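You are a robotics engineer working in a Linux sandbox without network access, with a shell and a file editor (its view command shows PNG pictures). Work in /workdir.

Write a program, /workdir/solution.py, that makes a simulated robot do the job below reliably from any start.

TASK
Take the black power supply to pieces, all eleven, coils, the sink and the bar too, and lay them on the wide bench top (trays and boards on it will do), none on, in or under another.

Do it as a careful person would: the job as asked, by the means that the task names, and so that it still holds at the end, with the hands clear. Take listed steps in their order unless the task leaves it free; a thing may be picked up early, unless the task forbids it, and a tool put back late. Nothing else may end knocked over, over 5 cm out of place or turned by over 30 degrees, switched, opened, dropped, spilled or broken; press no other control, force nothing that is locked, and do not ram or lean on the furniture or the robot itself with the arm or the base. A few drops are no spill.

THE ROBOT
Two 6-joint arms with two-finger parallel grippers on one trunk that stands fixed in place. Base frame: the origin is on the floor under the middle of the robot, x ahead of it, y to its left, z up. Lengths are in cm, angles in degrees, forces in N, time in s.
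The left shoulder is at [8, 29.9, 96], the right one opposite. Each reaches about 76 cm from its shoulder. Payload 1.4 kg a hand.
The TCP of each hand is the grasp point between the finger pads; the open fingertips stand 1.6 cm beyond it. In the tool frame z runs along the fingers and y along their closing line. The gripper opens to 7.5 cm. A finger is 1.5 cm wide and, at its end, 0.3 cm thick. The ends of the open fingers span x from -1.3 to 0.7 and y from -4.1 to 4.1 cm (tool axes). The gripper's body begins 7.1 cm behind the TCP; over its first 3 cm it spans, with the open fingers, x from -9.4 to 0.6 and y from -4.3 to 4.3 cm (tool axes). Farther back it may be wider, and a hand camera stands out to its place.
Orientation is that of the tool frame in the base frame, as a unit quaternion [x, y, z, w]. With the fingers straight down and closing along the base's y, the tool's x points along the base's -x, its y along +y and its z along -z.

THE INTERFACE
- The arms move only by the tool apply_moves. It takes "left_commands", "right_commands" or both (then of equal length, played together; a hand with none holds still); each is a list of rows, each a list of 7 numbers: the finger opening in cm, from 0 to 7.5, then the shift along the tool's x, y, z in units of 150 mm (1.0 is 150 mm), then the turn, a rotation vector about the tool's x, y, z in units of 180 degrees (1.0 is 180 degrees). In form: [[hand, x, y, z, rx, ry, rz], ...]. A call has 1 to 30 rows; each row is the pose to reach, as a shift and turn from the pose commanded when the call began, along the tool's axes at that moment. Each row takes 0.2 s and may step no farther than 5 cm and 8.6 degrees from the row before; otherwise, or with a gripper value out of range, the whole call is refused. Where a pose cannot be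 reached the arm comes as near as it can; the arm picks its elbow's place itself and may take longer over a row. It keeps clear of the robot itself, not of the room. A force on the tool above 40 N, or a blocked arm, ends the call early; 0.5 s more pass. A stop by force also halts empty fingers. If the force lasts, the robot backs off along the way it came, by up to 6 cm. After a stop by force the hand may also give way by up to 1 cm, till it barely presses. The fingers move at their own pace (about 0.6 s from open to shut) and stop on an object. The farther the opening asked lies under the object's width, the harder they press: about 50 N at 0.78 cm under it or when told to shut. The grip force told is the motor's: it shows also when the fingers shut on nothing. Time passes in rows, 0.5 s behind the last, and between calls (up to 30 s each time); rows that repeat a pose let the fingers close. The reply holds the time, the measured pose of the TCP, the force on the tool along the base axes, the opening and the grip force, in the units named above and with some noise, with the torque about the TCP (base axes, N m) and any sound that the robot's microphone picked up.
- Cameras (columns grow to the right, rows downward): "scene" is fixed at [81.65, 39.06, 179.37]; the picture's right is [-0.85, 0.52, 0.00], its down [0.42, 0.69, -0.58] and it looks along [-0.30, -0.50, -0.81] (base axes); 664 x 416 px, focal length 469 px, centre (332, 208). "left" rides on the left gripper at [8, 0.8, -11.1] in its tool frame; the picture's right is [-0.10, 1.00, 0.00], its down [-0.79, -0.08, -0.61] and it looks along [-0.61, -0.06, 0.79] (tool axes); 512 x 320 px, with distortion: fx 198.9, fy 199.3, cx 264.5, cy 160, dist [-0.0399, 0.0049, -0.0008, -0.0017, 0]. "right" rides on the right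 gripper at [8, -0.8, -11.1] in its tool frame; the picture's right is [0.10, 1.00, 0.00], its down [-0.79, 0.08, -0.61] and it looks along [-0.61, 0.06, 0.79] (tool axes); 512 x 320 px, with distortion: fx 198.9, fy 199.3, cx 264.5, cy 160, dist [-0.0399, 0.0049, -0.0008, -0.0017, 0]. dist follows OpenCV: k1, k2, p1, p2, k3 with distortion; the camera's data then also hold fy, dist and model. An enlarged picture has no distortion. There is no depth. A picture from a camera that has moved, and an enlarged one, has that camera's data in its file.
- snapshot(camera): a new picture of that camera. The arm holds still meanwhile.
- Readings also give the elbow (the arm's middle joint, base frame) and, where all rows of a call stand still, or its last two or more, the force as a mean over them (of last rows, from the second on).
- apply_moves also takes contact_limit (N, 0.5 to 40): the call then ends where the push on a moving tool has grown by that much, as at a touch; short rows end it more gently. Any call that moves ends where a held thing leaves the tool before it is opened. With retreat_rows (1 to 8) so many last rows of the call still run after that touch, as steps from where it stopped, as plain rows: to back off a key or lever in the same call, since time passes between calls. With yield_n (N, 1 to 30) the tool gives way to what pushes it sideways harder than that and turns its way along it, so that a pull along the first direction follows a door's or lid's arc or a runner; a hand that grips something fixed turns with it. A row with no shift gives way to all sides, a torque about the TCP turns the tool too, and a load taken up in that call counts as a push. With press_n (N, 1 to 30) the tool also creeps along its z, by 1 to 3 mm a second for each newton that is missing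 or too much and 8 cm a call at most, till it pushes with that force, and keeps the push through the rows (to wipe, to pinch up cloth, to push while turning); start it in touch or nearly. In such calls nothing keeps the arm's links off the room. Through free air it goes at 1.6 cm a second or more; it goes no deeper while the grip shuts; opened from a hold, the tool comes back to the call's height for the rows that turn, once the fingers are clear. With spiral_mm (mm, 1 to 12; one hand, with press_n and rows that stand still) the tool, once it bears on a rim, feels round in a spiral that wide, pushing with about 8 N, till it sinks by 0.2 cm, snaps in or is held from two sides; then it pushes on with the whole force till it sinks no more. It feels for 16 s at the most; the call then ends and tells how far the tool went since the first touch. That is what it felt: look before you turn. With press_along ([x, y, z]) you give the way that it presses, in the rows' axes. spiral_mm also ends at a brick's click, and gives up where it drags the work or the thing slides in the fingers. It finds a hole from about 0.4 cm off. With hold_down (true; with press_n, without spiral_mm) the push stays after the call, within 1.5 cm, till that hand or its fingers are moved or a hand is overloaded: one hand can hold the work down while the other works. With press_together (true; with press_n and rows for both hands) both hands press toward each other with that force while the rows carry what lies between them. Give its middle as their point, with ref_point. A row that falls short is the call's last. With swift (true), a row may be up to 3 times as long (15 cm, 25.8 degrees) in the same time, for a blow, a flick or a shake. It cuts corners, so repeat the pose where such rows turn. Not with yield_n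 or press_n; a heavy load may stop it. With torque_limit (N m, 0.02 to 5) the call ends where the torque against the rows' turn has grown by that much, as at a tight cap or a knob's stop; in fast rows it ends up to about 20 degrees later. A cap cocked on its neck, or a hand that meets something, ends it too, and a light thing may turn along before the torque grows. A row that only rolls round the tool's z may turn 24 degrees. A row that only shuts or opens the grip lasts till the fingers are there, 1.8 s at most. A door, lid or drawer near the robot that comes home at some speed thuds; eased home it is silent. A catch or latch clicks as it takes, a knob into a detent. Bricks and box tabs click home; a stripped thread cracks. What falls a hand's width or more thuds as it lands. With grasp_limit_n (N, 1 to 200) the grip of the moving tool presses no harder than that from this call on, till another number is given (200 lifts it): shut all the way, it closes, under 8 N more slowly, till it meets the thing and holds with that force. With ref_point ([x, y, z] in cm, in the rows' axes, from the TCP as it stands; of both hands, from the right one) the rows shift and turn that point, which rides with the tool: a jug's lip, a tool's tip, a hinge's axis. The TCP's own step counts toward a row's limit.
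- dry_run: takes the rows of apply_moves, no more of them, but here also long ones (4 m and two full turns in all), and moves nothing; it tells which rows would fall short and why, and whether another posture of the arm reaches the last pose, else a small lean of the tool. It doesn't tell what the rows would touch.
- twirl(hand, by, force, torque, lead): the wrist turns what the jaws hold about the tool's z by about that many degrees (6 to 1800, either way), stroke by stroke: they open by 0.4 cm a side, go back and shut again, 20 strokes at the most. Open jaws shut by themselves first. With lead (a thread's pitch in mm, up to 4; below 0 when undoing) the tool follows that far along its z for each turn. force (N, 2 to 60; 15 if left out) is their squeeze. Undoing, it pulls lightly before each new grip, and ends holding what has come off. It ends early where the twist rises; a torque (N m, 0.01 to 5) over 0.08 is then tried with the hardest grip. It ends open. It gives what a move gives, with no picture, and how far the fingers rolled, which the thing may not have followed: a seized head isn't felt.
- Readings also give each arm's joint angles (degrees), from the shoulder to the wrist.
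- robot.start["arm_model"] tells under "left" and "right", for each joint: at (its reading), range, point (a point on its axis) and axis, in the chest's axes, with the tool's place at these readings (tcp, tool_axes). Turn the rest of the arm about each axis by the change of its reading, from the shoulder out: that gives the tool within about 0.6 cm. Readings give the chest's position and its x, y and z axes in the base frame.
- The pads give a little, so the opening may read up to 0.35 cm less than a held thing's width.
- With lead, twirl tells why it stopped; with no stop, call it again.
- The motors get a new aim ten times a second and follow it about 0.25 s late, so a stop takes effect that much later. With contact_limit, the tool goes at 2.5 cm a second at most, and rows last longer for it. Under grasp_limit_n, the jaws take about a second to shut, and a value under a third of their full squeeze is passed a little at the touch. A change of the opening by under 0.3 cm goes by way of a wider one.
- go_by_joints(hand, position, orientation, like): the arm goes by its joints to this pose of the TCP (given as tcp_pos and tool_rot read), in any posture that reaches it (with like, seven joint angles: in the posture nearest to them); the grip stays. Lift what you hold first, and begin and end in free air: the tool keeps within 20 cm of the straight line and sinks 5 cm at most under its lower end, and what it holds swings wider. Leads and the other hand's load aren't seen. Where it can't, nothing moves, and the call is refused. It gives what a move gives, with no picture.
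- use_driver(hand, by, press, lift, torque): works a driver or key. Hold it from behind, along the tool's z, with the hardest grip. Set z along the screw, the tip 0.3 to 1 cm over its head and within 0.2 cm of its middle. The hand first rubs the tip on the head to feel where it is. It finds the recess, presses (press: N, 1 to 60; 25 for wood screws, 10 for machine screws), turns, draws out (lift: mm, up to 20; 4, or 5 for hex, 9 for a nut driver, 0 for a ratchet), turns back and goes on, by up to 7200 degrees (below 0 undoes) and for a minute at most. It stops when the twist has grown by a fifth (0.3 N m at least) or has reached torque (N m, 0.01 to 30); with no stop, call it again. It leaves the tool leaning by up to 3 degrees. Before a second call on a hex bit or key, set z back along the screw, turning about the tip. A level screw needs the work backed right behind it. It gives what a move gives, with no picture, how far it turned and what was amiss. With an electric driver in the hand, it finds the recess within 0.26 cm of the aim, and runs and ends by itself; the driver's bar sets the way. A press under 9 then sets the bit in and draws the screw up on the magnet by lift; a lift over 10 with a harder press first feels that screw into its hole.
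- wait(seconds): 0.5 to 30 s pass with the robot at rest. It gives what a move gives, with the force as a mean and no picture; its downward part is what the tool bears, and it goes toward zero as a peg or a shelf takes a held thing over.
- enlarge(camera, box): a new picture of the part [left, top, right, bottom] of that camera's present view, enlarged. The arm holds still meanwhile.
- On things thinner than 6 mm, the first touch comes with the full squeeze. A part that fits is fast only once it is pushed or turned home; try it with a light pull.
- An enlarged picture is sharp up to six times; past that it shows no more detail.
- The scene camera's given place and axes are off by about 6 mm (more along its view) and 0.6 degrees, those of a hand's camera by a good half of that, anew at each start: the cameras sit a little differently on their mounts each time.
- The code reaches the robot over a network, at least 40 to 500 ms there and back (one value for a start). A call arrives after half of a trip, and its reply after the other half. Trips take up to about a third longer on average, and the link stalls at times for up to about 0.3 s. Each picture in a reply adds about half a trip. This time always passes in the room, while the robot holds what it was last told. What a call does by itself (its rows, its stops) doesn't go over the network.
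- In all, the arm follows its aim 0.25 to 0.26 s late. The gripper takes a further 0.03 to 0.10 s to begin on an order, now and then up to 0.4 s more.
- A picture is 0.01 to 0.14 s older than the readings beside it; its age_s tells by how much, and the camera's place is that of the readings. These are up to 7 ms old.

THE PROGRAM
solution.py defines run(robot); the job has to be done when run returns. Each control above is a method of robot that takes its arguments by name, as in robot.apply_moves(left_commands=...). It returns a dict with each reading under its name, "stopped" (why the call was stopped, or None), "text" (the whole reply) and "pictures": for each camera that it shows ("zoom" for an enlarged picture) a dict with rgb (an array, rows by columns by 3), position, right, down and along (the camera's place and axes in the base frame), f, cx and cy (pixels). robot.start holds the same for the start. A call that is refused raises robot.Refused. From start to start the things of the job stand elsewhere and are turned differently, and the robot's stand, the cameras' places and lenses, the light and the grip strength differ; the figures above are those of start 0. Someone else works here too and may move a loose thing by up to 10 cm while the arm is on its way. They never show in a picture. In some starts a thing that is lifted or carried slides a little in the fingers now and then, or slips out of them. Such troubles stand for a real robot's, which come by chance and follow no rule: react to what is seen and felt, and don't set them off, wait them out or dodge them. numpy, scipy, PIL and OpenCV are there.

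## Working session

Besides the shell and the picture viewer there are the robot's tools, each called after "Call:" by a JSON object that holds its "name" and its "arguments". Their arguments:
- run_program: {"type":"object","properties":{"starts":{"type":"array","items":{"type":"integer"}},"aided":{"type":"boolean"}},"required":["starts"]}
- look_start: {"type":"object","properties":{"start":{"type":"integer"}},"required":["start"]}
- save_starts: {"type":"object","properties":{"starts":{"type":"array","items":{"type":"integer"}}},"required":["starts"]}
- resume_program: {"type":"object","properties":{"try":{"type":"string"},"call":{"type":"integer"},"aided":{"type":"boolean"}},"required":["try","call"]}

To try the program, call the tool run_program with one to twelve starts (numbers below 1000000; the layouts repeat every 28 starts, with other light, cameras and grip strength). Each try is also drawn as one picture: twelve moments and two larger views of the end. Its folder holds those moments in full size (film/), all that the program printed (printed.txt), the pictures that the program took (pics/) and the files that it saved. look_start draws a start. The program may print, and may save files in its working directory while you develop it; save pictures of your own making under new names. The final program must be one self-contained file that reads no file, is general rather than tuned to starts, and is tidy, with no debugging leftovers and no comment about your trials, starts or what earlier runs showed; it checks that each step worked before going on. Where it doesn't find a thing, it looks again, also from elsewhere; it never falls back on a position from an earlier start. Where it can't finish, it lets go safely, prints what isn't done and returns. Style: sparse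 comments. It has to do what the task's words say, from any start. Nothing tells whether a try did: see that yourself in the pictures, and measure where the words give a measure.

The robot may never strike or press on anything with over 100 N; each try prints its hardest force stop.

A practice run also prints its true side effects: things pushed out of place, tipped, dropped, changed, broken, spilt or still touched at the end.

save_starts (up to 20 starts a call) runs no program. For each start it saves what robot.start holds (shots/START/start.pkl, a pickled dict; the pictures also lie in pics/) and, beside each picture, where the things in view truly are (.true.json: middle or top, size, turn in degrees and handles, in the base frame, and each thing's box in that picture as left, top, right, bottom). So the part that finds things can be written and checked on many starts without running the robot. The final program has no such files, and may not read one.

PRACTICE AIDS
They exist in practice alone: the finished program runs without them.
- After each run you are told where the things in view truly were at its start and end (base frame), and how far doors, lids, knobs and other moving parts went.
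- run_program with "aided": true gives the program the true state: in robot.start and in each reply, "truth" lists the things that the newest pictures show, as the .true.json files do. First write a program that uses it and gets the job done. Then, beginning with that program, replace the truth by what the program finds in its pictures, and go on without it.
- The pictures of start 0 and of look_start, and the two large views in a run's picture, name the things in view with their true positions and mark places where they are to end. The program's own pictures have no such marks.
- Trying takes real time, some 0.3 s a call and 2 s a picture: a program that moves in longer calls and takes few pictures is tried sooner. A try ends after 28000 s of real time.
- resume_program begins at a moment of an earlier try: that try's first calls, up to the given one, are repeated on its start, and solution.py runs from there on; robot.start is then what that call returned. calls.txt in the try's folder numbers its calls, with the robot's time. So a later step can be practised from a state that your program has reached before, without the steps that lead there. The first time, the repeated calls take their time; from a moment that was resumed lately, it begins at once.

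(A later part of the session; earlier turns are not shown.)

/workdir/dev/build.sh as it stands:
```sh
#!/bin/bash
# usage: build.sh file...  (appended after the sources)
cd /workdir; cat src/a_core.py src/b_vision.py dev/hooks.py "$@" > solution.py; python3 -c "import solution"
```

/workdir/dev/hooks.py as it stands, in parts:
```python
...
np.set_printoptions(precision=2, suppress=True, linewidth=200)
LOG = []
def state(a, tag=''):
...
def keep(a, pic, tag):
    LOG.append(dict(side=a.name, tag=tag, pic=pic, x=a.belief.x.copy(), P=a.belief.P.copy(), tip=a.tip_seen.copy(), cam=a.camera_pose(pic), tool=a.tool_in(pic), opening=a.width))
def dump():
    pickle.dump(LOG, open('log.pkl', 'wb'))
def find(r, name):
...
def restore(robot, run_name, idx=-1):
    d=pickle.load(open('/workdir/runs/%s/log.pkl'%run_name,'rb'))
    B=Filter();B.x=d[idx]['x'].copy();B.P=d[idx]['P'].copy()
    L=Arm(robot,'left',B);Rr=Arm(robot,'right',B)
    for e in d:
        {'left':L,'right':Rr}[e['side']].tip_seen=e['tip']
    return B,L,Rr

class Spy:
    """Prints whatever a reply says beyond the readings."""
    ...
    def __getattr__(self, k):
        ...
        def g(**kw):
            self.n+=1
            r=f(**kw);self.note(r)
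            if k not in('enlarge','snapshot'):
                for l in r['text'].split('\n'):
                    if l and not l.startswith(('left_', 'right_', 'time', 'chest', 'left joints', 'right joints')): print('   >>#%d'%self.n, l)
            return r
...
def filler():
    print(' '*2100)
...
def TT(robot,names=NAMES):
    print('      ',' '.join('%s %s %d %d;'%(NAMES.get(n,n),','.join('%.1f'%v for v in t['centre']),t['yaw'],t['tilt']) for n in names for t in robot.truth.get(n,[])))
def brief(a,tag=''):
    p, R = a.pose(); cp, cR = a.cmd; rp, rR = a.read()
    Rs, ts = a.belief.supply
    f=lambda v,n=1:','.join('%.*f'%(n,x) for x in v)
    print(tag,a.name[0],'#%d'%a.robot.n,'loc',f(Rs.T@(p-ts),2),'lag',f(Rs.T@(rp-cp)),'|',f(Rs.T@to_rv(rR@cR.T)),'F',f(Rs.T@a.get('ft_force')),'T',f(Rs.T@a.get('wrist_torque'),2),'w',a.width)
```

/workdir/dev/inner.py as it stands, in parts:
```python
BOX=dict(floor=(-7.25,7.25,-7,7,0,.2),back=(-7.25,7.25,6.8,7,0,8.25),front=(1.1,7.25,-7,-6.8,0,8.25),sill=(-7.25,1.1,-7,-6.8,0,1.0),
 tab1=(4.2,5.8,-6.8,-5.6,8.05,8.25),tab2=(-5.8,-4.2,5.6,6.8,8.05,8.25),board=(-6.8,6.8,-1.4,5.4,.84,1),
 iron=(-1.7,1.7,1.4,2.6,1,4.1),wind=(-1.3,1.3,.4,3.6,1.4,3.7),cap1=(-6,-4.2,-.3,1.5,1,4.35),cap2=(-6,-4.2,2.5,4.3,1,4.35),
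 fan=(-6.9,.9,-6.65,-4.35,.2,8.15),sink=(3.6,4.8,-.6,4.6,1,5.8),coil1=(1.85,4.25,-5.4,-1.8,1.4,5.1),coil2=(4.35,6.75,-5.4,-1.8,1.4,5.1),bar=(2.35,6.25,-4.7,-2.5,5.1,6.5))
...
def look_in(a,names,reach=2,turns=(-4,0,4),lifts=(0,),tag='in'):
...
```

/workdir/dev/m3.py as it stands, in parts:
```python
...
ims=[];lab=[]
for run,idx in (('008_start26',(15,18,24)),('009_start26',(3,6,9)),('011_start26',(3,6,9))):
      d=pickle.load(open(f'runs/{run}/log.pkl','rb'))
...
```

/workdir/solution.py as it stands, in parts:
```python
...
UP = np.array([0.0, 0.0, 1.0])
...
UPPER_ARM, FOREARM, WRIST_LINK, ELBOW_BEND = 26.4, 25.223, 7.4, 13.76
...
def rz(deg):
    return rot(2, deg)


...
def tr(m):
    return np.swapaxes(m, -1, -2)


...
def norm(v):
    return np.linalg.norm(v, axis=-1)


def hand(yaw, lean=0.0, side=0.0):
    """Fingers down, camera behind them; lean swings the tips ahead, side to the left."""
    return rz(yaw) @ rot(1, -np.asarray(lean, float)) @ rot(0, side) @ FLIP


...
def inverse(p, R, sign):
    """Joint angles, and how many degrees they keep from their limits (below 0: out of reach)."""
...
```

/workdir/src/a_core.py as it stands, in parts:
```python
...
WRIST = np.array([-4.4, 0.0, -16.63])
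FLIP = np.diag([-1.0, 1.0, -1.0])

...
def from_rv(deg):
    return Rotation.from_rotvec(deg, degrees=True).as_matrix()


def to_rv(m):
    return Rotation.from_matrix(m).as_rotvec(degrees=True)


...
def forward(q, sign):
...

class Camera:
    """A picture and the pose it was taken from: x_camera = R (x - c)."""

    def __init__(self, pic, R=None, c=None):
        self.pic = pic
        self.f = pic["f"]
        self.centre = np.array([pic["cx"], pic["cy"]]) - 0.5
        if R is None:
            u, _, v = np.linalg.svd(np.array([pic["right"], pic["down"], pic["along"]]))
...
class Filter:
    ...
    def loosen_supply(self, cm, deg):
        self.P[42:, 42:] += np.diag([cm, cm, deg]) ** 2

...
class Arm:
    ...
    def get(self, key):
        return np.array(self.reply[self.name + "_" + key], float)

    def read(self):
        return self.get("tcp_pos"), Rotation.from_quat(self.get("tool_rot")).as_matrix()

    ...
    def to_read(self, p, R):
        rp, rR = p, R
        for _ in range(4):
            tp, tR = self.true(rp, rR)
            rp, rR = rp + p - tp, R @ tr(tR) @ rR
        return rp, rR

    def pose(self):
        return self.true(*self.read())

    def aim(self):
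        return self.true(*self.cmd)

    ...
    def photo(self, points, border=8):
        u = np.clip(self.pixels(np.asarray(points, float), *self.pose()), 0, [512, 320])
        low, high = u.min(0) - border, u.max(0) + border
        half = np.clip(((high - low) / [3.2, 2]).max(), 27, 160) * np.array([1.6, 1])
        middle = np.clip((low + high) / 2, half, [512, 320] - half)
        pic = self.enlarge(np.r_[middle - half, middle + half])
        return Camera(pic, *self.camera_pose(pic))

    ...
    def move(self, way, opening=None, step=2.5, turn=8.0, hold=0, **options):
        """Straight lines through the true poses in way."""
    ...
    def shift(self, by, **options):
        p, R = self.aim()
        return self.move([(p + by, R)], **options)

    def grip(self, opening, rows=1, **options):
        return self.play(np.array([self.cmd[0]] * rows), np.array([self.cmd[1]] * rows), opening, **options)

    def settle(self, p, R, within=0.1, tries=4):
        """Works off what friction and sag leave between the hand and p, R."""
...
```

View /workdir/viz/a.png

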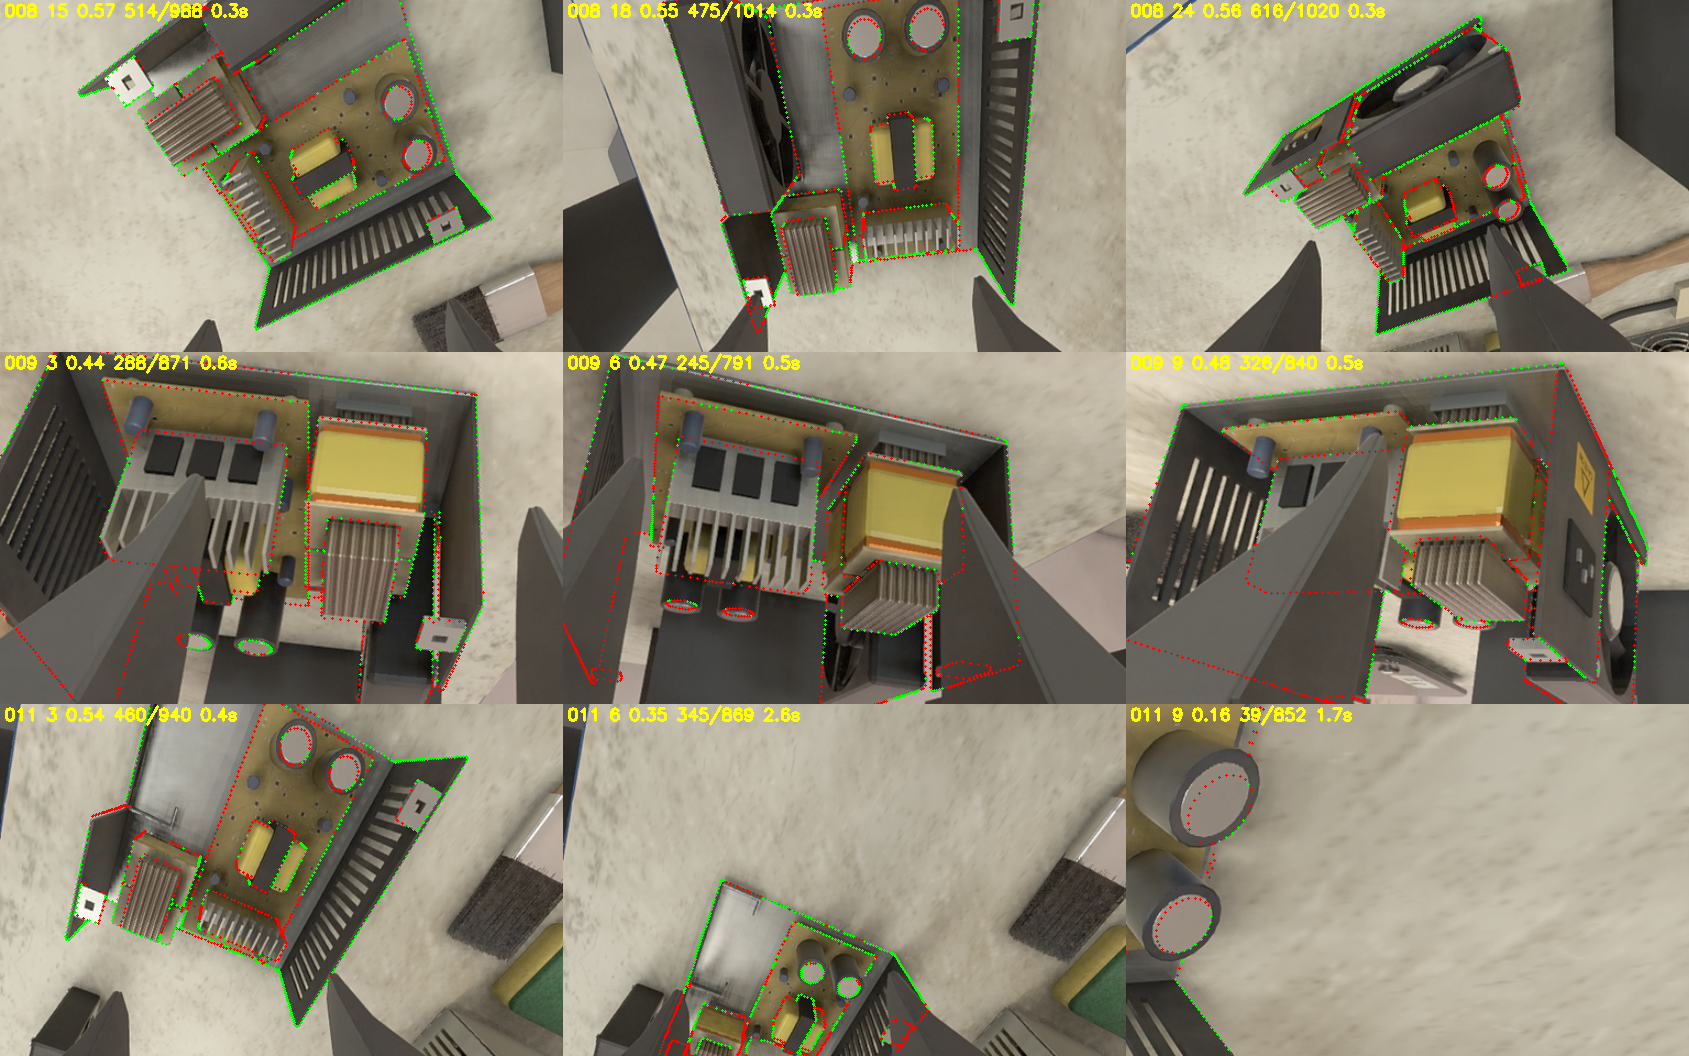

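```bash
cd /workdir && cat > dev/shape.py <<'E'


def lattice(*spans):
    axes = [np.linspace(a, b, n) for a, b, n in spans]
    return np.stack(np.meshgrid(*axes), -1).reshape(-1, len(axes))


def finger_points(opening):
    points = []
    for h in (0, 0.8, 1.6, 2.4, 3.3, 4.3, 5.5, 7, 8.7):
        back = np.interp(h, (0, 2.6, 4, 6.5), (-0.7, -3.6, -5.3, -9.4))
        thick = np.interp(h, (0, 2.8, 6.9), (0.3, 0.75, 2.1))
        for x in np.linspace(back, 0.6, 2 + int(-back / 1.6)):
            points += [(x, s * (opening / 2 + t), 1.65 - h) for s in (-1, 1) for t in (0, thick)]
    return np.array(points)


BODY = np.vstack([lattice((-9.4, 0.6, 6), (-4.3, 4.3, 5), (-10.1, -7.1, 2)),
                  lattice((-9.4, -1.6, 4), (-2.8, 2.8, 3), (-16, -12, 3)),
                  lattice((1, 5, 3), (0, 0, 1), (-12, -12, 1)),
                  lattice((6.8, 10.3, 2), (-2.1, 2.1, 3), (-13.8, -10, 2))])


def hand_points(p, R, opening):
    return p[..., None, :] + np.vstack([finger_points(opening), BODY]) @ tr(R)


def box_distance(points, boxes):
    b = np.reshape(boxes, (-1, 3, 2))
    d = np.abs(points[..., None, :] - b.mean(2)) - np.ptp(b, axis=2) / 2
    return (norm(np.maximum(d, 0)) + np.minimum(d.max(-1), 0)).min(-1)


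def links(q, sign):
    """Points along the arm from its elbow to its wrist."""
    a = np.radians(np.stack([q[..., 1], q[..., 1] + q[..., 2] - ELBOW_BEND, q[..., 1:4].sum(-1)], -1))
    shares = np.array([(1, 0, 0), (1, 0.25, 0), (1, 0.5, 0), (1, 0.75, 0), (1, 1, 0), (1, 1, 0.5), (1, 1, 1)])
    reach = (shares * [UPPER_ARM, FOREARM, WRIST_LINK]).T
    out = rz(-sign * q[..., 0])[..., None, :, 0]
    return out * (2 + np.sin(a) @ reach)[..., None] + UP * (np.cos(a) @ reach)[..., None] + [6, 30 * sign, 96]


def outfit(arm, p, R, opening):
    """Points of hand and forearm, and their radii."""
    points = hand_points(p, R, opening)
    bones = links(inverse(p, R, arm.sign)[0], arm.sign)
    return np.concatenate([points, bones], -2), np.r_[np.zeros(points.shape[-2]), np.full(7, 4.5)]


def gap(a, b):
    from scipy.spatial.distance import cdist
    return (cdist(a[0], b[0]) - a[1][:, None] - b[1]).min()
E
cat > dev/p1.py <<'E'
import sys,time;sys.path.insert(0,'/workdir');sys.path.insert(0,'/workdir/dev')
from solution import *
class A:
    def __init__(s,sign): s.sign=sign
L,Rr=A(1),A(-1)
yaw=-87.7;Rs=rz(yaw);ts=np.array([35.4,16.1,76])
names=[n for n in BOX if n!='fan']
fanbox=None
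for tag,at,dy,op in (('bar x',[4.3,-3.6,7.05],90,5.2),('bar y',[3.3,-3.6,7.05],180,3.2),('sink',[4.2,2,5.9],90,2.6),('sink y',[4.0,2,5.9],180,6.2)):
    p=Rs@at+ts;R=hand(yaw+dy);o=outfit(L,p,R,op)
    print(tag,inverse(p,R,1)[1],box_distance((o[0][:-7]-ts)@Rs,[BOX[n] for n in names]).min())
    for hn,h in (('sink',[4.2,2.5,5.8]),('edge',[6.2,2,1.0]),('iron',[0,2,4.1]),('tab',[5,-6.3,8.25]),('wall',[6,6.9,8.25]),('floor',[0,-3,0.2])):
        res=[]
        for az in range(0,181,15):
          for lean in (30,40,50,60,70):
            for roll in(-110,-90,-60,-30,0,30,60,90,110):
                Rh=hand(az,lean)@rz(roll);tip=Rs@h+ts+[0,0,.4];ph=tip-Rh@[0,0,1.65]
                if inverse(ph,Rh,-1)[1]<5: continue
                oh=outfit(Rr,ph,Rh,0)
                if (oh[0][:,2]-oh[1]).min()<76.3: continue
                c=box_distance((oh[0][16:-7]-ts)@Rs,[BOX[n] for n in names]).min()
                if c<.3: continue
                res.append((round(gap(o,oh),1),az,lean,roll,round(c,1),round(oh[0][-19:-7,2].min()-76,1)))
        print('   ',hn,[tuple(float(v) for v in r) for r in sorted(res)[::-1][:3]])
E
bash dev/build.sh dev/inner.py dev/shape.py && python3 dev/p1.py
```

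```text
bar x 41.86248295090246 0.3354101966249607
    sink [(1.0, 105.0, 70.0, 90.0, 0.5, 8.2), (0.7, 105.0, 60.0, 90.0, 0.4, 10.2), (0.6, 105.0, 70.0, 60.0, 0.5, 3.6)]
    edge [(4.7, 105.0, 70.0, 90.0, 0.7, 3.4), (4.5, 90.0, 70.0, 90.0, 1.1, 3.4), (3.9, 75.0, 70.0, 90.0, 0.9, 3.4)]
    iron [(0.6, 0.0, 50.0, -60.0, 1.2, 6.7), (0.4, 90.0, 50.0, 90.0, 0.4, 10.4), (0.3, 0.0, 40.0, -110.0, 0.5, 13.7)]
    tab [(2.2, 45.0, 70.0, -110.0, 0.6, 13.0), (2.1, 60.0, 70.0, -90.0, 0.4, 10.7), (2.1, 60.0, 70.0, -110.0, 0.7, 13.0)]
    wall [(2.1, 105.0, 70.0, 110.0, 0.9, 13.0), (2.0, 105.0, 70.0, 60.0, 0.6, 6.1), (1.8, 105.0, 70.0, 90.0, 0.7, 10.7)]
    floor [(2.3, 0.0, 60.0, -90.0, 0.7, 4.6), (0.7, 0.0, 50.0, -90.0, 0.7, 6.5), (0.5, 0.0, 30.0, -60.0, 0.7, 7.2)]
bar y -0.9823448368606051 0.2999999999999916
    sink [(3.7, 120.0, 70.0, 30.0, 0.6, 0.8), (3.7, 120.0, 60.0, 30.0, 0.9, 3.4), (3.6, 105.0, 70.0, 30.0, 1.1, 0.8)]
    edge [(5.5, 90.0, 60.0, 60.0, 1.0, 1.2), (5.4, 105.0, 70.0, 90.0, 0.7, 3.4), (5.4, 105.0, 60.0, 90.0, 0.3, 5.4)]
    iron [(0.8, 90.0, 50.0, 90.0, 0.4, 10.4), (0.8, 90.0, 40.0, 90.0, 0.4, 12.1), (0.7, 90.0, 30.0, 90.0, 0.4, 13.5)]
    tab [(1.2, 75.0, 70.0, -90.0, 0.7, 10.7), (1.1, 90.0, 70.0, 110.0, 0.7, 13.0), (1.1, 90.0, 70.0, 90.0, 0.4, 10.7)]
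    wall [(7.4, 105.0, 70.0, 60.0, 0.6, 6.1), (7.3, 105.0, 70.0, 30.0, 0.6, 3.3), (7.2, 105.0, 60.0, 60.0, 0.8, 8.4)]
    floor [(2.3, 0.0, 60.0, -90.0, 0.7, 4.6), (0.6, 0.0, 50.0, -90.0, 0.7, 6.5), (0.1, 0.0, 40.0, -90.0, 0.7, 8.2)]
sink 38.50878626123951 0.3499999999999974
    sink [(0.4, 105.0, 50.0, -60.0, 1.3, 8.4), (0.4, 90.0, 60.0, 0.0, 1.3, 3.1), (0.4, 75.0, 30.0, -90.0, 1.5, 15.2)]
    edge [(2.4, 105.0, 70.0, 90.0, 0.7, 3.4), (2.4, 90.0, 70.0, 90.0, 1.1, 3.4), (2.4, 90.0, 70.0, -90.0, 1.1, 3.4)]
    iron [(1.9, 0.0, 70.0, -90.0, 0.8, 6.5), (1.9, 0.0, 60.0, -90.0, 0.9, 8.5), (1.8, 0.0, 70.0, -60.0, 0.6, 1.9)]
    tab [(5.1, 90.0, 70.0, -90.0, 0.5, 10.7), (4.9, 75.0, 70.0, 110.0, 0.5, 13.0), (4.7, 75.0, 70.0, -90.0, 0.7, 10.7)]
    wall [(0.4, 90.0, 70.0, -60.0, 0.6, 6.1), (0.4, 75.0, 50.0, 110.0, 1.0, 16.4), (0.4, 75.0, 40.0, 90.0, 1.4, 16.2)]
    floor [(5.8, 0.0, 60.0, -90.0, 0.7, 4.6), (4.9, 0.0, 50.0, -90.0, 0.7, 6.5), (3.9, 0.0, 40.0, -90.0, 0.7, 8.2)]
sink y 2.546948177437528 0.27142857142857135
    sink [(2.0, 60.0, 70.0, 110.0, 0.7, 10.5), (1.7, 60.0, 70.0, 90.0, 0.7, 8.2), (1.6, 75.0, 70.0, 110.0, 1.0, 10.5)]
    edge [(3.8, 75.0, 70.0, 90.0, 0.9, 3.4), (3.7, 90.0, 50.0, 110.0, 1.4, 9.2), (3.7, 75.0, 60.0, 90.0, 1.1, 5.4)]
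    iron [(0.5, 0.0, 50.0, -90.0, 1.0, 10.4), (0.4, 75.0, 50.0, -60.0, 0.4, 6.7), (0.4, 30.0, 40.0, -60.0, 0.5, 8.9)]
    tab [(3.6, 30.0, 70.0, -60.0, 0.8, 6.1), (3.6, 30.0, 60.0, -60.0, 0.9, 8.4), (3.6, 15.0, 70.0, -90.0, 0.9, 10.7)]
    wall [(1.5, 105.0, 70.0, 110.0, 0.9, 13.0), (1.5, 105.0, 70.0, 90.0, 0.7, 10.7), (1.4, 105.0, 60.0, 90.0, 0.9, 12.7)]
    floor [(4.5, 0.0, 60.0, -90.0, 0.7, 4.6), (3.9, 0.0, 50.0, -90.0, 0.7, 6.5), (2.3, 0.0, 40.0, -90.0, 0.7, 8.2)]
```

```bash
cd /workdir && cat > dev/x6.py <<'E'
def hold(a,at,dyaw,opening,z=88):
    Rs,ts=a.belief.supply;R=hand(a.belief.x[44]+dyaw);p=Rs@at+ts
    a.move([(a.aim()[0]*[1,1,0]+[0,0,z],a.aim()[1]),(p*[1,1,0]+[0,0,z],R)],opening=opening,step=4,turn=16,swift=True)
    a.move([(p,R)],step=1,hold=2);a.settle(p,R,.1,2)
    a.grip(0,grasp_limit_n=200);brief(a,'shut')
    return a.aim()
def pull(a,n=12):
    z0=a.pose()[0][2]
    for i in range(n):
        a.shift([0,0,.6],step=.3,hold=2);brief(a,'pull')
        if 'heard' in a.reply['text'] or a.pose()[0][2]>z0+2.5 or a.width<.3: break
    TT(a.robot)
def press(h,at,az,lean,roll,force):
    Rs,ts=h.belief.supply;R=hand(az,lean)@rz(roll);p=Rs@at+ts-R@[0,0,1.65]
    back=p+rz(az)@[-6,0,3]
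    h.move([(back+[0,0,5],R),(back,R),(p+[0,0,1.2],R)],opening=0,step=2.5);h.settle(p+[0,0,1.2],R,.15,3);brief(h,'over')
    h.move([(p-[0,0,.3],R)],step=.5,hold=2);brief(h,'touch')
    for i in range(force):
        h.shift([0,0,-1.5],step=.5,hold=2);brief(h,'press')
    TT(h.robot)
    return p,R,back
def unpress(h,p,R,back):
    h.move([(p+[0,0,1.2],R),(back,R),(back+[0,0,5],R)],step=1.5)
def put(a,to,z,opening):
    R=a.aim()[1];q=np.array([*to,z])
    a.move([(a.aim()[0]*[1,1,0]+[0,0,92],R),(q*[1,1,0]+[0,0,91],R)],step=3);a.move([(q,R)],step=1.5,hold=3)
    a.grip(opening,2);a.shift([0,0,6],step=1.5);TT(a.robot)
def over(a,names):
    Rs,ts=a.belief.supply
    a.move([(a.aim()[0]*[1,1,0]+[0,0,90],a.aim()[1]),(ts+[2,0,16],hand(-30*a.sign,0))],opening=7.5,step=4);look_in(a,names)
def run(robot):
    robot=Spy(robot);robot.start=robot.wait(seconds=0.5)
    B,L,Rr=restore(robot,'008_start26')
    try:
        names=list(BOX);B.loosen_supply(.3,1);over(L,names)
        hold(L,[-3,-5.5,8.3],0,4.0);pull(L);put(L,[46,27],84.2,4);names.remove('fan');B.loosen_supply(1,3)
        over(L,names)
        L.move([([30,33,97],hand(0,0))],step=4)
        Rs,ts=B.supply
        for d,R in (([0,-6,17],hand(50,10)),([2,-9,13],hand(80,25)),([0,-10,11],hand(90,45)@rz(60))):
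            Rr.move([(ts+d,R)],step=4);look_in(Rr,names,4,(-8,-4,0,4,8),(-1,0,1))
        Rr.move([([38,-5,88],hand(90,50)@rz(90))],step=4)
        print('MARK',robot.n)
        LOG.append(dict(LOG[-1],tag='mark',x=B.x.copy(),P=B.P.copy()))
        h=press(Rr,[6.2,2,1.0],90,60,90,3)
        print('BAR');hold(L,[4.3,-3.6,7.05],90,5.2,92);pull(L);brief(Rr,'holder');keep(L,L.photo([L.pose()[0]+[0,0,-2]],80).pic,'bar')
    finally: dump()
    filler()
E
bash dev/build.sh dev/inner.py dev/shape.py dev/x6.py
```

```text
(no output)
```

Call:
{"name": "resume_program", "arguments": {"try": "008_start26", "call": 131, "aided": true}}

```text
start 26: the program ran to its end; ended at 318 s after 42 calls; force stops 0; side effects: st board is still touched; st yoke is still touched; picture: runs/013_start26/film.png
truly, at the start (base frame, cm): wide bench top top [45.0, -7.0, 76.0], turned -90.0 degrees; black supply chassis middle [37.7, 15.7, 80.1], turned -88.0 degrees; dusty supply fan middle [32.1, 18.5, 80.2], turned -88.0 degrees; black supply hood middle [37.7, 15.7, 81.4], turned -88.0 degrees; brass hood screw middle [43.7, 21.0, 84.9], turned -88.0 degrees; brass hood screw middle [31.7, 10.5, 84.9], turned -88.0 degrees; dust brush middle [55.0, 28.0, 76.8], turned -86.0 degrees; thumb screw middle [59.2, 10.0, 84.9], turned -90.0 degrees; sponge middle [64.5, 18.0, 77.6]; sleeved loom middle [63.9, 29.6, 76.8]; scrap scale tare button middle [55.4, 46.0, 77.9], slid to -0.0 (shut 0.0, open 0.2); supply rocker switch middle [67.4, 26.6, 80.6], turned to -11.0 degrees (shut -11.0, open 11.0); mended supply connector middle [62.5, 36.0, 76.5], turned 0.0 degrees; supply hood middle [65.0, 5.0, 80.4], turned -90.0 degrees; start bridge middle [62.5,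 38.0, 76.5], turned 0.0 degrees; dead supply board middle [64.5, 5.0, 79.2], turned -90.0 degrees
truly, at the end (base frame, cm): wide bench top top [45.0, -7.0, 76.0], turned -90.0 degrees; black supply chassis middle [37.3, 16.3, 80.1], turned -86.0 degrees; supply circuit board middle [39.3, 16.4, 78.7], turned -86.0 degrees; comb heat sink middle [39.6, 12.3, 79.4], turned -86.0 degrees; dusty supply fan middle [28.1, 18.6, 78.0], turned -85.0 degrees; leaved steel core middle [34.0, 11.8, 78.8], turned -86.0 degrees; taped choke coil middle [33.9, 13.0, 79.3], turned -86.0 degrees; taped choke coil middle [34.1, 10.5, 79.3], turned -86.0 degrees; leaved steel bar middle [34.3, 11.6, 83.3], turned -86.0 degrees; black supply hood middle [34.3, 37.5, 81.1], turned -90.0 degrees; dust brush middle [55.0, 28.0, 76.8], turned -86.0 degrees; dead supply board middle [64.5, 5.0, 79.2], turned -90.0 degrees; supply hood middle [65.0, 5.0, 80.4], turned -90.0 degrees; sponge middle [64.5, 18.0, 77.6]; dead power supply middle [64.5, 5.0, 80.1], turned -90.0 degrees; sleeved loom middle [63.9, 29.6, 76.8]
truly, parts that move: scrap scale tare button slides from 0 (shut) to 2 (open) mm: -0 at the start, -0 to -0 on the way, -0 at the end; supply rocker switch turns from -11 (shut) to 11 (open) degrees: -11 at the start, -11 to -11 on the way, -11 at the end
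29 lag -0.0,-0.2,-0.3 | -0.0,0.3,-0.2 F 0.4,-0.4,-1.2 T 0.02,-0.00,-0.01 w 3.84
       ch 37.3,16.3,80.1 -86 0; bo 39.3,16.4,78.7 -86 0; si 39.6,12.3,79.4 -86 0; fan 28.1,18.6,78.0 -85 102; core 34.0,11.8,78.8 -86 0; coil 33.9,13.0,79.3 -86 0; coil 34.1,10.5,79.3 -86 0; bar 34.3,11.6,83.3 -86 0;
holder r #41 loc 6.43,2.76,1.88 lag -1.2,0.9,4.9 | 2.5,7.7,3.5 F 5.1,-2.2,9.9 T -0.05,0.07,0.01 w 0.0
```

```bash
cd /workdir; cut -c1-250 runs/013_start26/printed.txt
```

```text
look l 0.54 481 848 surprise 2.0 [ 0.13 -0.13  0.08] [ 0.24  0.05 -0.18]
shut l #8 loc -2.97,-5.61,8.18 lag -0.1,-0.0,0.1 | 0.7,0.1,-0.6 F -1.2,0.1,-0.3 T -0.08,0.00,0.01 w 2.41
pull l #9 loc -3.04,-5.64,8.23 lag -0.2,-0.1,-0.5 | 0.6,0.2,-0.6 F -0.2,0.7,-4.1 T 0.09,0.07,0.02 w 2.41
pull l #10 loc -3.08,-5.78,8.42 lag -0.2,-0.2,-0.9 | 0.0,0.4,-0.5 F -0.3,0.2,-6.5 T -0.03,0.11,0.05 w 2.41
   >>#11 heard: pop
pull l #11 loc -3.04,-5.76,9.37 lag -0.2,-0.2,-0.6 | -0.2,0.3,-0.6 F -0.2,0.2,-1.2 T 0.04,-0.00,-0.02 w 2.41
       ch 37.2,15.8,80.1 -87 0; bo 39.2,15.9,78.7 -87 0; si 39.4,11.7,79.4 -87 0; fan 31.8,18.5,81.3 -87 1; core 33.8,11.4,78.8 -87 0; coil 33.8,12.6,79.3 -87 0; coil 33.9,10.1,79.3 -87 0; bar 33.8,11.4,81.9 -87 0;
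   >>#12 stopped in row 8 (left hand): the held thing left the tool; the commanded pose is now the measured one
       ch 37.2,15.8,80.1 -87 0; bo 39.2,15.9,78.7 -87 0; si 39.4,11.7,79.4 -87 0; fan 28.2,18.4,78.1 -87 102; core 33.8,11.4,78.8 -87 0; coil 33.8,12.6,79.3 -87 0; coil 33.9,10.1,79.3 -87 0; bar 33.8,11.4,81.9 -87 0;
look l 0.56 471 869 surprise 0.4 [-0.05  0.53  0.03] [-0.05 -0.04  0.15]
   >>#19 right hand out of reach, approached as far as the arm can: row 13 (row 13: joint 4 at its end (1 is at the shoulder); short by 1.1 cm and 1.0 degrees)
look r 0.48 554 967 surprise 1.5 [-0.42 -2.04 -0.11] [1.16 0.98 0.23]
look r 0.52 522 853 surprise 7.6 [ 0.2  -0.26 -0.15] [ 0.18 -0.48  0.2 ]
look r 0.38 448 836 surprise 27.8 [-0.31  0.31  0.77] [-0.39 -1.47  0.48]
MARK 25
over r #29 loc 7.77,1.90,2.77 lag -0.3,0.3,0.3 | 0.7,0.6,0.2 F -0.5,-1.3,0.6 T -0.03,0.00,-0.01 w 0.0
touch r #30 loc 7.29,2.22,2.26 lag -0.3,0.3,0.7 | 0.9,0.8,0.3 F 0.7,-0.8,0.0 T 0.02,-0.01,0.02 w 0.0
press r #31 loc 6.84,2.47,2.17 lag -0.8,0.6,2.1 | 1.8,3.0,1.1 F 0.7,-0.5,4.1 T 0.01,0.06,0.00 w 0.0
press r #32 loc 6.76,2.61,2.00 lag -0.9,0.7,3.5 | 2.1,5.3,2.4 F 2.8,-1.9,7.2 T 0.04,0.05,-0.03 w 0.0
press r #33 loc 6.43,2.76,1.88 lag -1.2,0.9,4.9 | 2.5,7.7,3.5 F 5.1,-2.2,9.9 T -0.05,0.07,0.01 w 0.0
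       ch 37.3,16.2,80.1 -86 0; bo 39.3,16.4,78.7 -86 0; si 39.6,12.2,79.4 -86 0; fan 28.2,18.6,78.1 -86 102; core 34.0,11.7,78.8 -86 0; coil 33.9,12.9,79.3 -86 0; coil 34.1,10.4,79.3 -86 0; bar 34.0,11.7,81.9 -86 0;
BAR
shut l #38 loc 3.88,-3.77,6.88 lag -0.2,-0.5,0.1 | -0.3,0.4,-0.3 F -1.2,-1.7,0.2 T 0.21,-0.01,0.12 w 3.84
pull l #39 loc 3.87,-3.80,6.91 lag -0.2,-0.5,-0.5 | -0.5,0.5,-0.3 F -1.3,-1.1,-2.9 T 0.14,-0.04,0.09 w 3.84
pull l #40 loc 3.87,-3.85,6.97 lag -0.2,-0.6,-1.0 | -0.6,0.5,-0.3 F -1.2,-1.3,-7.6 T 0.12,-0.14,0.08 w 3.84
   >>#41 heard: pop
pull l #41 loc 4.06,-3.51,8.29 lag -0.0,-0.2,-0.3 | -0.0,0.3,-0.2 F 0.4,-0.4,-1.2 T 0.02,-0.00,-0.01 w 3.84
       ch 37.3,16.3,80.1 -86 0; bo 39.3,16.4,78.7 -86 0; si 39.6,12.3,79.4 -86 0; fan 28.1,18.6,78.0 -85 102; core 34.0,11.8,78.8 -86 0; coil 33.9,13.0,79.3 -86 0; coil 34.1,10.5,79.3 -86 0; bar 34.3,11.6,83.3 -86 0;
holder r #41 loc 6.43,2.76,1.88 lag -1.2,0.9,4.9 | 2.5,7.7,3.5 F 5.1,-2.2,9.9 T -0.05,0.07,0.01 w 0.0
                                                                                                                                                                                                                                                          
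```

```bash
cd /workdir && python3 - <<'E'
s=open('dev/x6.py').read()
s=s[:s.index('def run')]
open('dev/xlib.py','w').write(s.replace("a.shift([0,0,.6],step=.3,hold=2)","a.shift([0,0,.4],step=.2,hold=2)").replace('n=12','n=16'))
E
cat > dev/x7.py <<'E'
def run(robot):
    robot=Spy(robot);robot.start=robot.wait(seconds=0.5)
    B,L,Rr=restore(robot,'013_start26',5)
    for a,b in zip((L,Rr),restore(robot,'008_start26')[1:]): a.tip_seen=b.tip_seen
    try:
        h=press(Rr,[6.2,2,1.0],90,60,90,4)
        print('BAR');hold(L,[4.3,-3.6,7.05],90,5.2,92);pull(L);put(L,[46,27],77.75,5.2)
        print('SINK');hold(L,[4.2,2,5.9],90,2.6,92);pull(L);keep(L,L.photo([L.pose()[0]+[0,0,-2]],80).pic,'sink');put(L,[46,33],80.9,2.6)
        print('COIL1');hold(L,[3.0,-3.6,5.6],0,4.4,92);keep(L,L.photo([L.pose()[0]+[0,0,-2]],80).pic,'coil');pull(L);L.shift([0,0,4]);TT(robot)
        keep(L,L.photo([L.pose()[0]+[0,0,-4]],80).pic,'coil');put(L,[46,39],80.2,4.4)
        over(L,[n for n in BOX if n not in('fan','bar','sink','coil1')])
        print('CORE',robot.n);hold(L,[3.0,-3.6,5.6],0,3.4,92);keep(L,L.photo([L.pose()[0]+[0,0,-2]],80).pic,'core');pull(L);keep(L,L.photo([L.pose()[0]+[0,0,-2]],80).pic,'core')
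        brief(Rr,'holder')
    finally: dump()
    filler()
E
bash dev/build.sh dev/inner.py dev/shape.py dev/xlib.py dev/x7.py; python3 -c "
import pickle
print([e['tag'] for e in pickle.load(open('runs/013_start26/log.pkl','rb'))])"; sed -n '154,158p' runs/013_start26/calls.txt
```

```text
['in', 'in', 'in', 'in', 'in', 'mark', 'bar']
154 284.2 s apply_moves
155 284.7 s enlarge
156 287.2 s apply_moves
157 290.2 s apply_moves
158 291.4 s apply_moves
```

Call:
{"name": "resume_program", "arguments": {"try": "013_start26", "call": 156, "aided": true}}

```text
start 26: the program crashed; ended at 337 s after 25 calls; force stops 1, the hardest at 40 N; side effects: st chassis is still touched; picture: runs/014_start26/film.png
truly, at the start (base frame, cm): wide bench top top [45.0, -7.0, 76.0], turned -90.0 degrees; black supply chassis middle [37.7, 15.7, 80.1], turned -88.0 degrees; dusty supply fan middle [32.1, 18.5, 80.2], turned -88.0 degrees; black supply hood middle [37.7, 15.7, 81.4], turned -88.0 degrees; brass hood screw middle [43.7, 21.0, 84.9], turned -88.0 degrees; brass hood screw middle [31.7, 10.5, 84.9], turned -88.0 degrees; dust brush middle [55.0, 28.0, 76.8], turned -86.0 degrees; thumb screw middle [59.2, 10.0, 84.9], turned -90.0 degrees; sponge middle [64.5, 18.0, 77.6]; sleeved loom middle [63.9, 29.6, 76.8]; scrap scale tare button middle [55.4, 46.0, 77.9], slid to -0.0 (shut 0.0, open 0.2); supply rocker switch middle [67.4, 26.6, 80.6], turned to -11.0 degrees (shut -11.0, open 11.0); mended supply connector middle [62.5, 36.0, 76.5], turned 0.0 degrees; supply hood middle [65.0, 5.0, 80.4], turned -90.0 degrees; start bridge middle [62.5, 38.0, 76.5], turned 0.0 degrees; dead supply board middle [64.5, 5.0, 79.2], turned -90.0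 degrees
truly, at the end (base frame, cm): wide bench top top [45.0, -7.0, 76.0], turned -90.0 degrees; black supply chassis middle [37.6, 17.9, 81.3], turned -93.0 degrees; supply circuit board middle [39.3, 17.8, 79.6], turned -93.0 degrees; comb heat sink middle [39.2, 13.6, 80.2], turned -93.0 degrees; dusty supply fan middle [57.9, 32.4, 80.0], turned -84.0 degrees; leaved steel core middle [33.6, 13.8, 80.6], turned -93.0 degrees; taped choke coil middle [33.7, 15.0, 81.1], turned -93.0 degrees; taped choke coil middle [33.6, 12.5, 81.1], turned -93.0 degrees; leaved steel bar middle [34.1, 13.8, 83.7], turned -93.0 degrees; black supply hood middle [34.3, 37.5, 81.1], turned -90.0 degrees; dust brush middle [55.0, 28.0, 76.8], turned -86.0 degrees; dead supply board middle [64.5, 5.0, 79.2], turned -90.0 degrees; supply hood middle [65.0, 5.0, 80.4], turned -90.0 degrees; sponge middle [64.5, 18.0, 77.6]; dead power supply middle [64.5, 5.0, 80.1], turned -90.0 degrees; sleeved loom middle [63.9, 29.6, 76.8]
truly, parts that move: scrap scale tare button slides from 0 (shut) to 2 (open) mm: -0 at the start, -0 to -0 on the way, -0 at the end; supply rocker switch turns from -11 (shut) to 11 (open) degrees: -11 at the start, -11 to -11 on the way, -11 at the end; supply fan wheel turns from 0 (shut) to 360 (open) degrees: 0 at the start, 0 to 0 on the way, 0 at the end
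 F 0.4,0.9,-6.9 T -0.01,0.04,-0.07 w 1.57
   >>#20 stops so far: 1, the hardest at 40 N
pull l #20 loc 3.24,-3.47,9.91 lag 0.7,0.5,-2.6 | 0.9,-0.7,-0.0 F 0.5,1.3,-8.4 T -0.02,0.04,-0.07 w 1.57
   >>#21 stops so far: 1, the hardest at 40 N
pull l #21 loc 3.27,-3.34,10.13 lag 0.8,0.6,-2.8 | 0.9,-0.7,-0.1 F -0.3,1.5,-8.2 T -0.03,0.05,-0.12 w 1.57
   >>#22 stops so far: 1, the hardest at 40 N
pull l #22 loc 3.27,-3.25,10.44 lag 0.8,0.7,-2.9 | 1.1,-0.6,-0.2 F 0.9,0.5,-7.8 T -0.02,0.04,-0.12 w 1.56
   >>#23 stops so far: 1, the hardest at 40 N
pull l #23 loc 3.28,-3.14,10.74 lag 0.8,0.8,-2.9 | 1.2,-0.9,-0.3 F -0.1,0.9,-8.9 T -0.00,-0.03,-0.10 w 1.56
   >>#24 stops so far: 1, the hardest at 40 N
pull l #24 loc 2.41,-4.65,11.57 lag 1.0,0.8,-2.4 | 2.4,-2.3,0.3 F 0.4,1.3,-7.2 T 0.04,-0.12,-0.07 w 1.56
  r = _umath_linalg.det(a, signature=signature)
Traceback (most recent call last):
  File "solution.py", line 646, in run
    print('BAR');hold(L,[4.3,-3.6,7.05],90,5.2,92);pull(L);put(L,[46,27],77.75,5.2)
                                                   ~~~~^^^
  File "solution.py", line 619, in pull
    a.shift([0,0,.4],step=.2,hold=2);brief(a,'pull')
    ~~~~~~~^^^^^^^^^^^^^^^^^^^^^^^^^
  File "solution.py", line 305, in shift
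    return self.move([(p + by, R)], **options)
           ~~~~~~~~~^^^^^^^^^^^^^^^^^^^^^^^^^^
  File "solution.py", line 301, in move
    return self.play(np.array(ps + [p0] * hold), np.array(Rs + [R0] * hold), opening, **options)
           ~~~~~~~~~^^^^^^^^^^^^^^^^^^^^^^^^^^^^^^^^^^^^^^^^^^^^^^^^^^^^^^^^^^^^^^^^^^^^^^^^^^^^
  File "solution.py", line 280, in play
    self.reply = self.robot.apply_moves(**{self.name + "_commands": rows.tolist()}, **options)
                 ~~~~~~~~~~~~~~~~~~~~~~^^^^^^^^^^^^^^^^^^^^^^^^^^^^^^^^^^^^^^^^^^^^^^^^^^^^^^^
  File "solution.py", line 476, in g
    r=f(**kw);self.note(r)
Refused: -14.489271869056209 is not a number from -10 to 10
```

```bash
cd /workdir; cut -c1-250 runs/014_start26/printed.txt
```

```text
over r #3 loc 7.59,2.05,3.11 lag 0.1,-0.2,0.4 | -0.6,0.6,-0.1 F 0.4,-0.8,0.8 T -0.01,0.02,-0.02 w 0.0
touch r #4 loc 7.62,2.06,2.07 lag -0.0,0.1,0.5 | 0.0,0.4,-0.3 F -0.2,0.4,0.6 T 0.02,-0.02,-0.02 w 0.0
press r #5 loc 7.59,1.94,1.26 lag -0.0,0.0,1.2 | -0.0,1.4,0.3 F 2.9,-1.2,3.6 T 0.02,-0.02,-0.01 w 0.0
press r #6 loc 7.53,2.07,1.11 lag -0.1,0.2,2.6 | -0.0,3.8,1.2 F 4.8,-2.8,6.4 T -0.01,0.02,0.05 w 0.0
press r #7 loc 7.37,2.27,1.10 lag -0.3,0.4,4.1 | -1.7,4.6,1.0 F 7.5,-4.6,13.8 T 0.03,-1.12,-0.25 w 0.0
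press r #8 loc 7.08,2.64,1.30 lag -0.6,0.8,5.8 | -2.3,6.6,1.4 F 9.5,-5.5,18.2 T 0.00,-1.61,-0.44 w 0.0
       ch 40.1,17.3,80.1 -102 0; bo 42.0,16.9,78.7 -102 0; si 41.2,12.8,79.4 -102 0; fan 57.9,32.4,80.0 -84 0; core 35.7,13.8,78.8 -102 0; coil 35.9,15.0,79.3 -102 0; coil 35.4,12.6,79.3 -102 0; bar 35.7,13.8,81.9 -102 0;
BAR
   >>#13 stops so far: 1, the hardest at 40 N
   >>#13 stopped in row 1 (left hand): the force on the tool passed its limit at 40 N (the readings are from after the stop); the commanded pose is now the measured one
shut l #13 loc 2.53,-3.99,9.72 lag 0.0,0.0,0.0 | 0.0,0.0,0.0 F -0.6,-0.2,1.0 T 0.02,0.04,0.00 w 4.33
   >>#14 stops so far: 1, the hardest at 40 N
pull l #14 loc 3.21,-3.58,9.27 lag 0.7,0.4,-0.8 | 0.9,-0.8,-0.0 F -0.5,0.5,1.8 T 0.03,0.16,-0.05 w 1.57
   >>#15 stops so far: 1, the hardest at 40 N
pull l #15 loc 3.19,-3.62,9.30 lag 0.7,0.4,-1.2 | 0.9,-0.8,-0.0 F -1.1,0.3,-0.8 T 0.04,-0.00,-0.04 w 1.57
   >>#16 stops so far: 1, the hardest at 40 N
pull l #16 loc 3.16,-3.67,9.33 lag 0.6,0.3,-1.6 | 0.8,-0.7,-0.0 F -0.4,0.1,-2.3 T 0.01,0.03,-0.08 w 1.57
   >>#17 stops so far: 1, the hardest at 40 N
pull l #17 loc 3.15,-3.67,9.38 lag 0.6,0.3,-1.9 | 0.8,-0.7,-0.0 F -0.4,-1.1,-5.0 T -0.02,0.05,-0.02 w 1.57
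   >>#18 stops so far: 1, the hardest at 40 N
pull l #18 loc 3.18,-3.61,9.54 lag 0.7,0.4,-2.2 | 0.9,-0.8,0.1 F -1.1,-0.3,-5.1 T 0.00,0.02,-0.09 w 1.57
   >>#19 stops so far: 1, the hardest at 40 N
pull l #19 loc 3.24,-3.52,9.75 lag 0.7,0.4,-2.3 | 0.9,-0.8,-0.0 F 0.4,0.9,-6.9 T -0.01,0.04,-0.07 w 1.57
   >>#20 stops so far: 1, the hardest at 40 N
pull l #20 loc 3.24,-3.47,9.91 lag 0.7,0.5,-2.6 | 0.9,-0.7,-0.0 F 0.5,1.3,-8.4 T -0.02,0.04,-0.07 w 1.57
   >>#21 stops so far: 1, the hardest at 40 N
pull l #21 loc 3.27,-3.34,10.13 lag 0.8,0.6,-2.8 | 0.9,-0.7,-0.1 F -0.3,1.5,-8.2 T -0.03,0.05,-0.12 w 1.57
   >>#22 stops so far: 1, the hardest at 40 N
pull l #22 loc 3.27,-3.25,10.44 lag 0.8,0.7,-2.9 | 1.1,-0.6,-0.2 F 0.9,0.5,-7.8 T -0.02,0.04,-0.12 w 1.56
   >>#23 stops so far: 1, the hardest at 40 N
pull l #23 loc 3.28,-3.14,10.74 lag 0.8,0.8,-2.9 | 1.2,-0.9,-0.3 F -0.1,0.9,-8.9 T -0.00,-0.03,-0.10 w 1.56
   >>#24 stops so far: 1, the hardest at 40 N
pull l #24 loc 2.41,-4.65,11.57 lag 1.0,0.8,-2.4 | 2.4,-2.3,0.3 F 0.4,1.3,-7.2 T 0.04,-0.12,-0.07 w 1.56
numpy/linalg/_linalg.py:2431: RuntimeWarning: overflow encountered in det
  r = _umath_linalg.det(a, signature=signature)
Traceback (most recent call last):
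  File "solution.py", line 646, in run
    print('BAR');hold(L,[4.3,-3.6,7.05],90,5.2,92);pull(L);put(L,[46,27],77.75,5.2)
                                                   ~~~~^^^
  File "solution.py", line 619, in pull
    a.shift([0,0,.4],step=.2,hold=2);brief(a,'pull')
    ~~~~~~~^^^^^^^^^^^^^^^^^^^^^^^^^
  File "solution.py", line 305, in shift
    return self.move([(p + by, R)], **options)
           ~~~~~~~~~^^^^^^^^^^^^^^^^^^^^^^^^^^
  File "solution.py", line 301, in move
    return self.play(np.array(ps + [p0] * hold), np.array(Rs + [R0] * hold), opening, **options)
           ~~~~~~~~~^^^^^^^^^^^^^^^^^^^^^^^^^^^^^^^^^^^^^^^^^^^^^^^^^^^^^^^^^^^^^^^^^^^^^^^^^^^^
  File "solution.py", line 280, in play
    self.reply = self.robot.apply_moves(**{self.name + "_commands": rows.tolist()}, **options)
                 ~~~~~~~~~~~~~~~~~~~~~~^^^^^^^^^^^^^^^^^^^^^^^^^^^^^^^^^^^^^^^^^^^^^^^^^^^^^^^
  File "solution.py", line 476, in g
    r=f(**kw);self.note(r)
Refused: -14.489271869056209 is not a number from -10 to 10
```

```bash
cd /workdir && python3 - <<'E'
s=open('src/a_core.py').read()
s=s.replace("rp, rR = rp + p - tp, R @ tr(tR) @ rR","rp, rR = rp + p - tp, from_rv(to_rv(R @ tr(tR) @ rR))")
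s=s.replace('''class Camera:''','''def braced(p, R, sign, force):
    """The pose to command so that the soft arm, held at p, R, pushes with this force."""
    q = inverse(p, R, sign)[0]
    p0, R0 = forward(q, sign)
    levers = (forward(q + 0.1 * np.eye(6), sign)[0] - p0) / np.radians(0.1) / 100
    p1, R1 = forward(q + np.degrees(levers @ force / STIFFNESS), sign)
    return p + p1 - p0, R1 @ R0.T @ R


class Camera:''')
s=s.replace("FLIP = np.diag","STIFFNESS = np.array([80.0, 80, 80, 40, 15, 10])\nFLIP = np.diag")
open('src/a_core.py','w').write(s)
s=open('dev/hooks.py').read()
s=s.replace("'right joints')): print('   >>#","'right joints','stops so far')): print('   >>#")
s=s.replace("    f=lambda v,n=1","    DATA.append((a.sign,a.cmd,a.read(),a.get('joint angles'),a.get('ft_force'),a.get('wrist_torque'),tag))\n    f=lambda v,n=1")
s=s.replace("LOG = []","LOG = [];DATA=[]").replace("    pickle.dump(LOG, open('log.pkl', 'wb'))","    pickle.dump(LOG, open('log.pkl', 'wb'));pickle.dump(DATA, open('data.pkl', 'wb'))")
open('dev/hooks.py','w').write(s)
s=open('dev/xlib.py').read()
s=s.replace("""    for i in range(force):
        h.shift([0,0,-1.5],step=.5,hold=2);brief(h,'press')
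""","""    q=h.pose()[0]
    for f in (force/3,force*2/3,force):
        h.move([braced(q-[0,0,.5],R,h.sign,np.array([0,0,-f]))],step=.7,hold=2);brief(h,'press')
""")
s=s.replace("""    a.move([(a.aim()[0]*[1,1,0]+[0,0,92],R),(q*[1,1,0]+[0,0,91],R)],step=3);""","""    if a.move([(a.aim()[0]*[1,1,0]+[0,0,92],R),(q*[1,1,0]+[0,0,91],R)],step=3): TT(a.robot);return
    """)
open('dev/xlib.py','w').write(s)
E
cat > dev/x7.py <<'E'
def run(robot):
    robot=Spy(robot);robot.start=robot.wait(seconds=0.5)
    B,L,Rr=restore(robot,'008_start26')
    try:
        names=list(BOX);B.loosen_supply(.3,1);over(L,names)
        hold(L,[-3,-5.5,7.8],0,4.0);pull(L);put(L,[30,25],83.7,4);names.remove('fan');B.loosen_supply(1,3)
        over(L,names)
        L.move([([30,33,97],hand(0,0))],step=4)
        Rs,ts=B.supply
        for d,R in (([0,-7,16],hand(50,15)),([2,-9,13],hand(80,25)),([0,-10,11],hand(90,45)@rz(60))):
            Rr.move([(ts+d,R)],step=4);look_in(Rr,names,4,(-8,-4,0,4,8),(-1,0,1))
        Rr.move([([38,-5,88],hand(90,50)@rz(90))],step=4)
        h=press(Rr,[5.8,2,1.0],90,55,90,15)
        B.loosen_supply(.3,1);over(L,names)
        print('BAR');hold(L,[4.3,-3.6,7.05],90,5.2,92);pull(L);put(L,[46,27],77.75,5.2);names.remove('bar')
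        B.loosen_supply(.3,1);over(L,names)
        print('COIL1');hold(L,[3.0,-3.6,5.6],0,4.4,92);keep(L,L.photo([L.pose()[0]+[0,0,-2]],80).pic,'coil');pull(L);L.shift([0,0,2]);TT(robot)
        keep(L,L.photo([L.pose()[0]+[0,0,-4]],80).pic,'coil')
    finally: dump()
    filler()
E
bash dev/build.sh dev/inner.py dev/shape.py dev/xlib.py dev/x7.py
```

```text
(no output)
```

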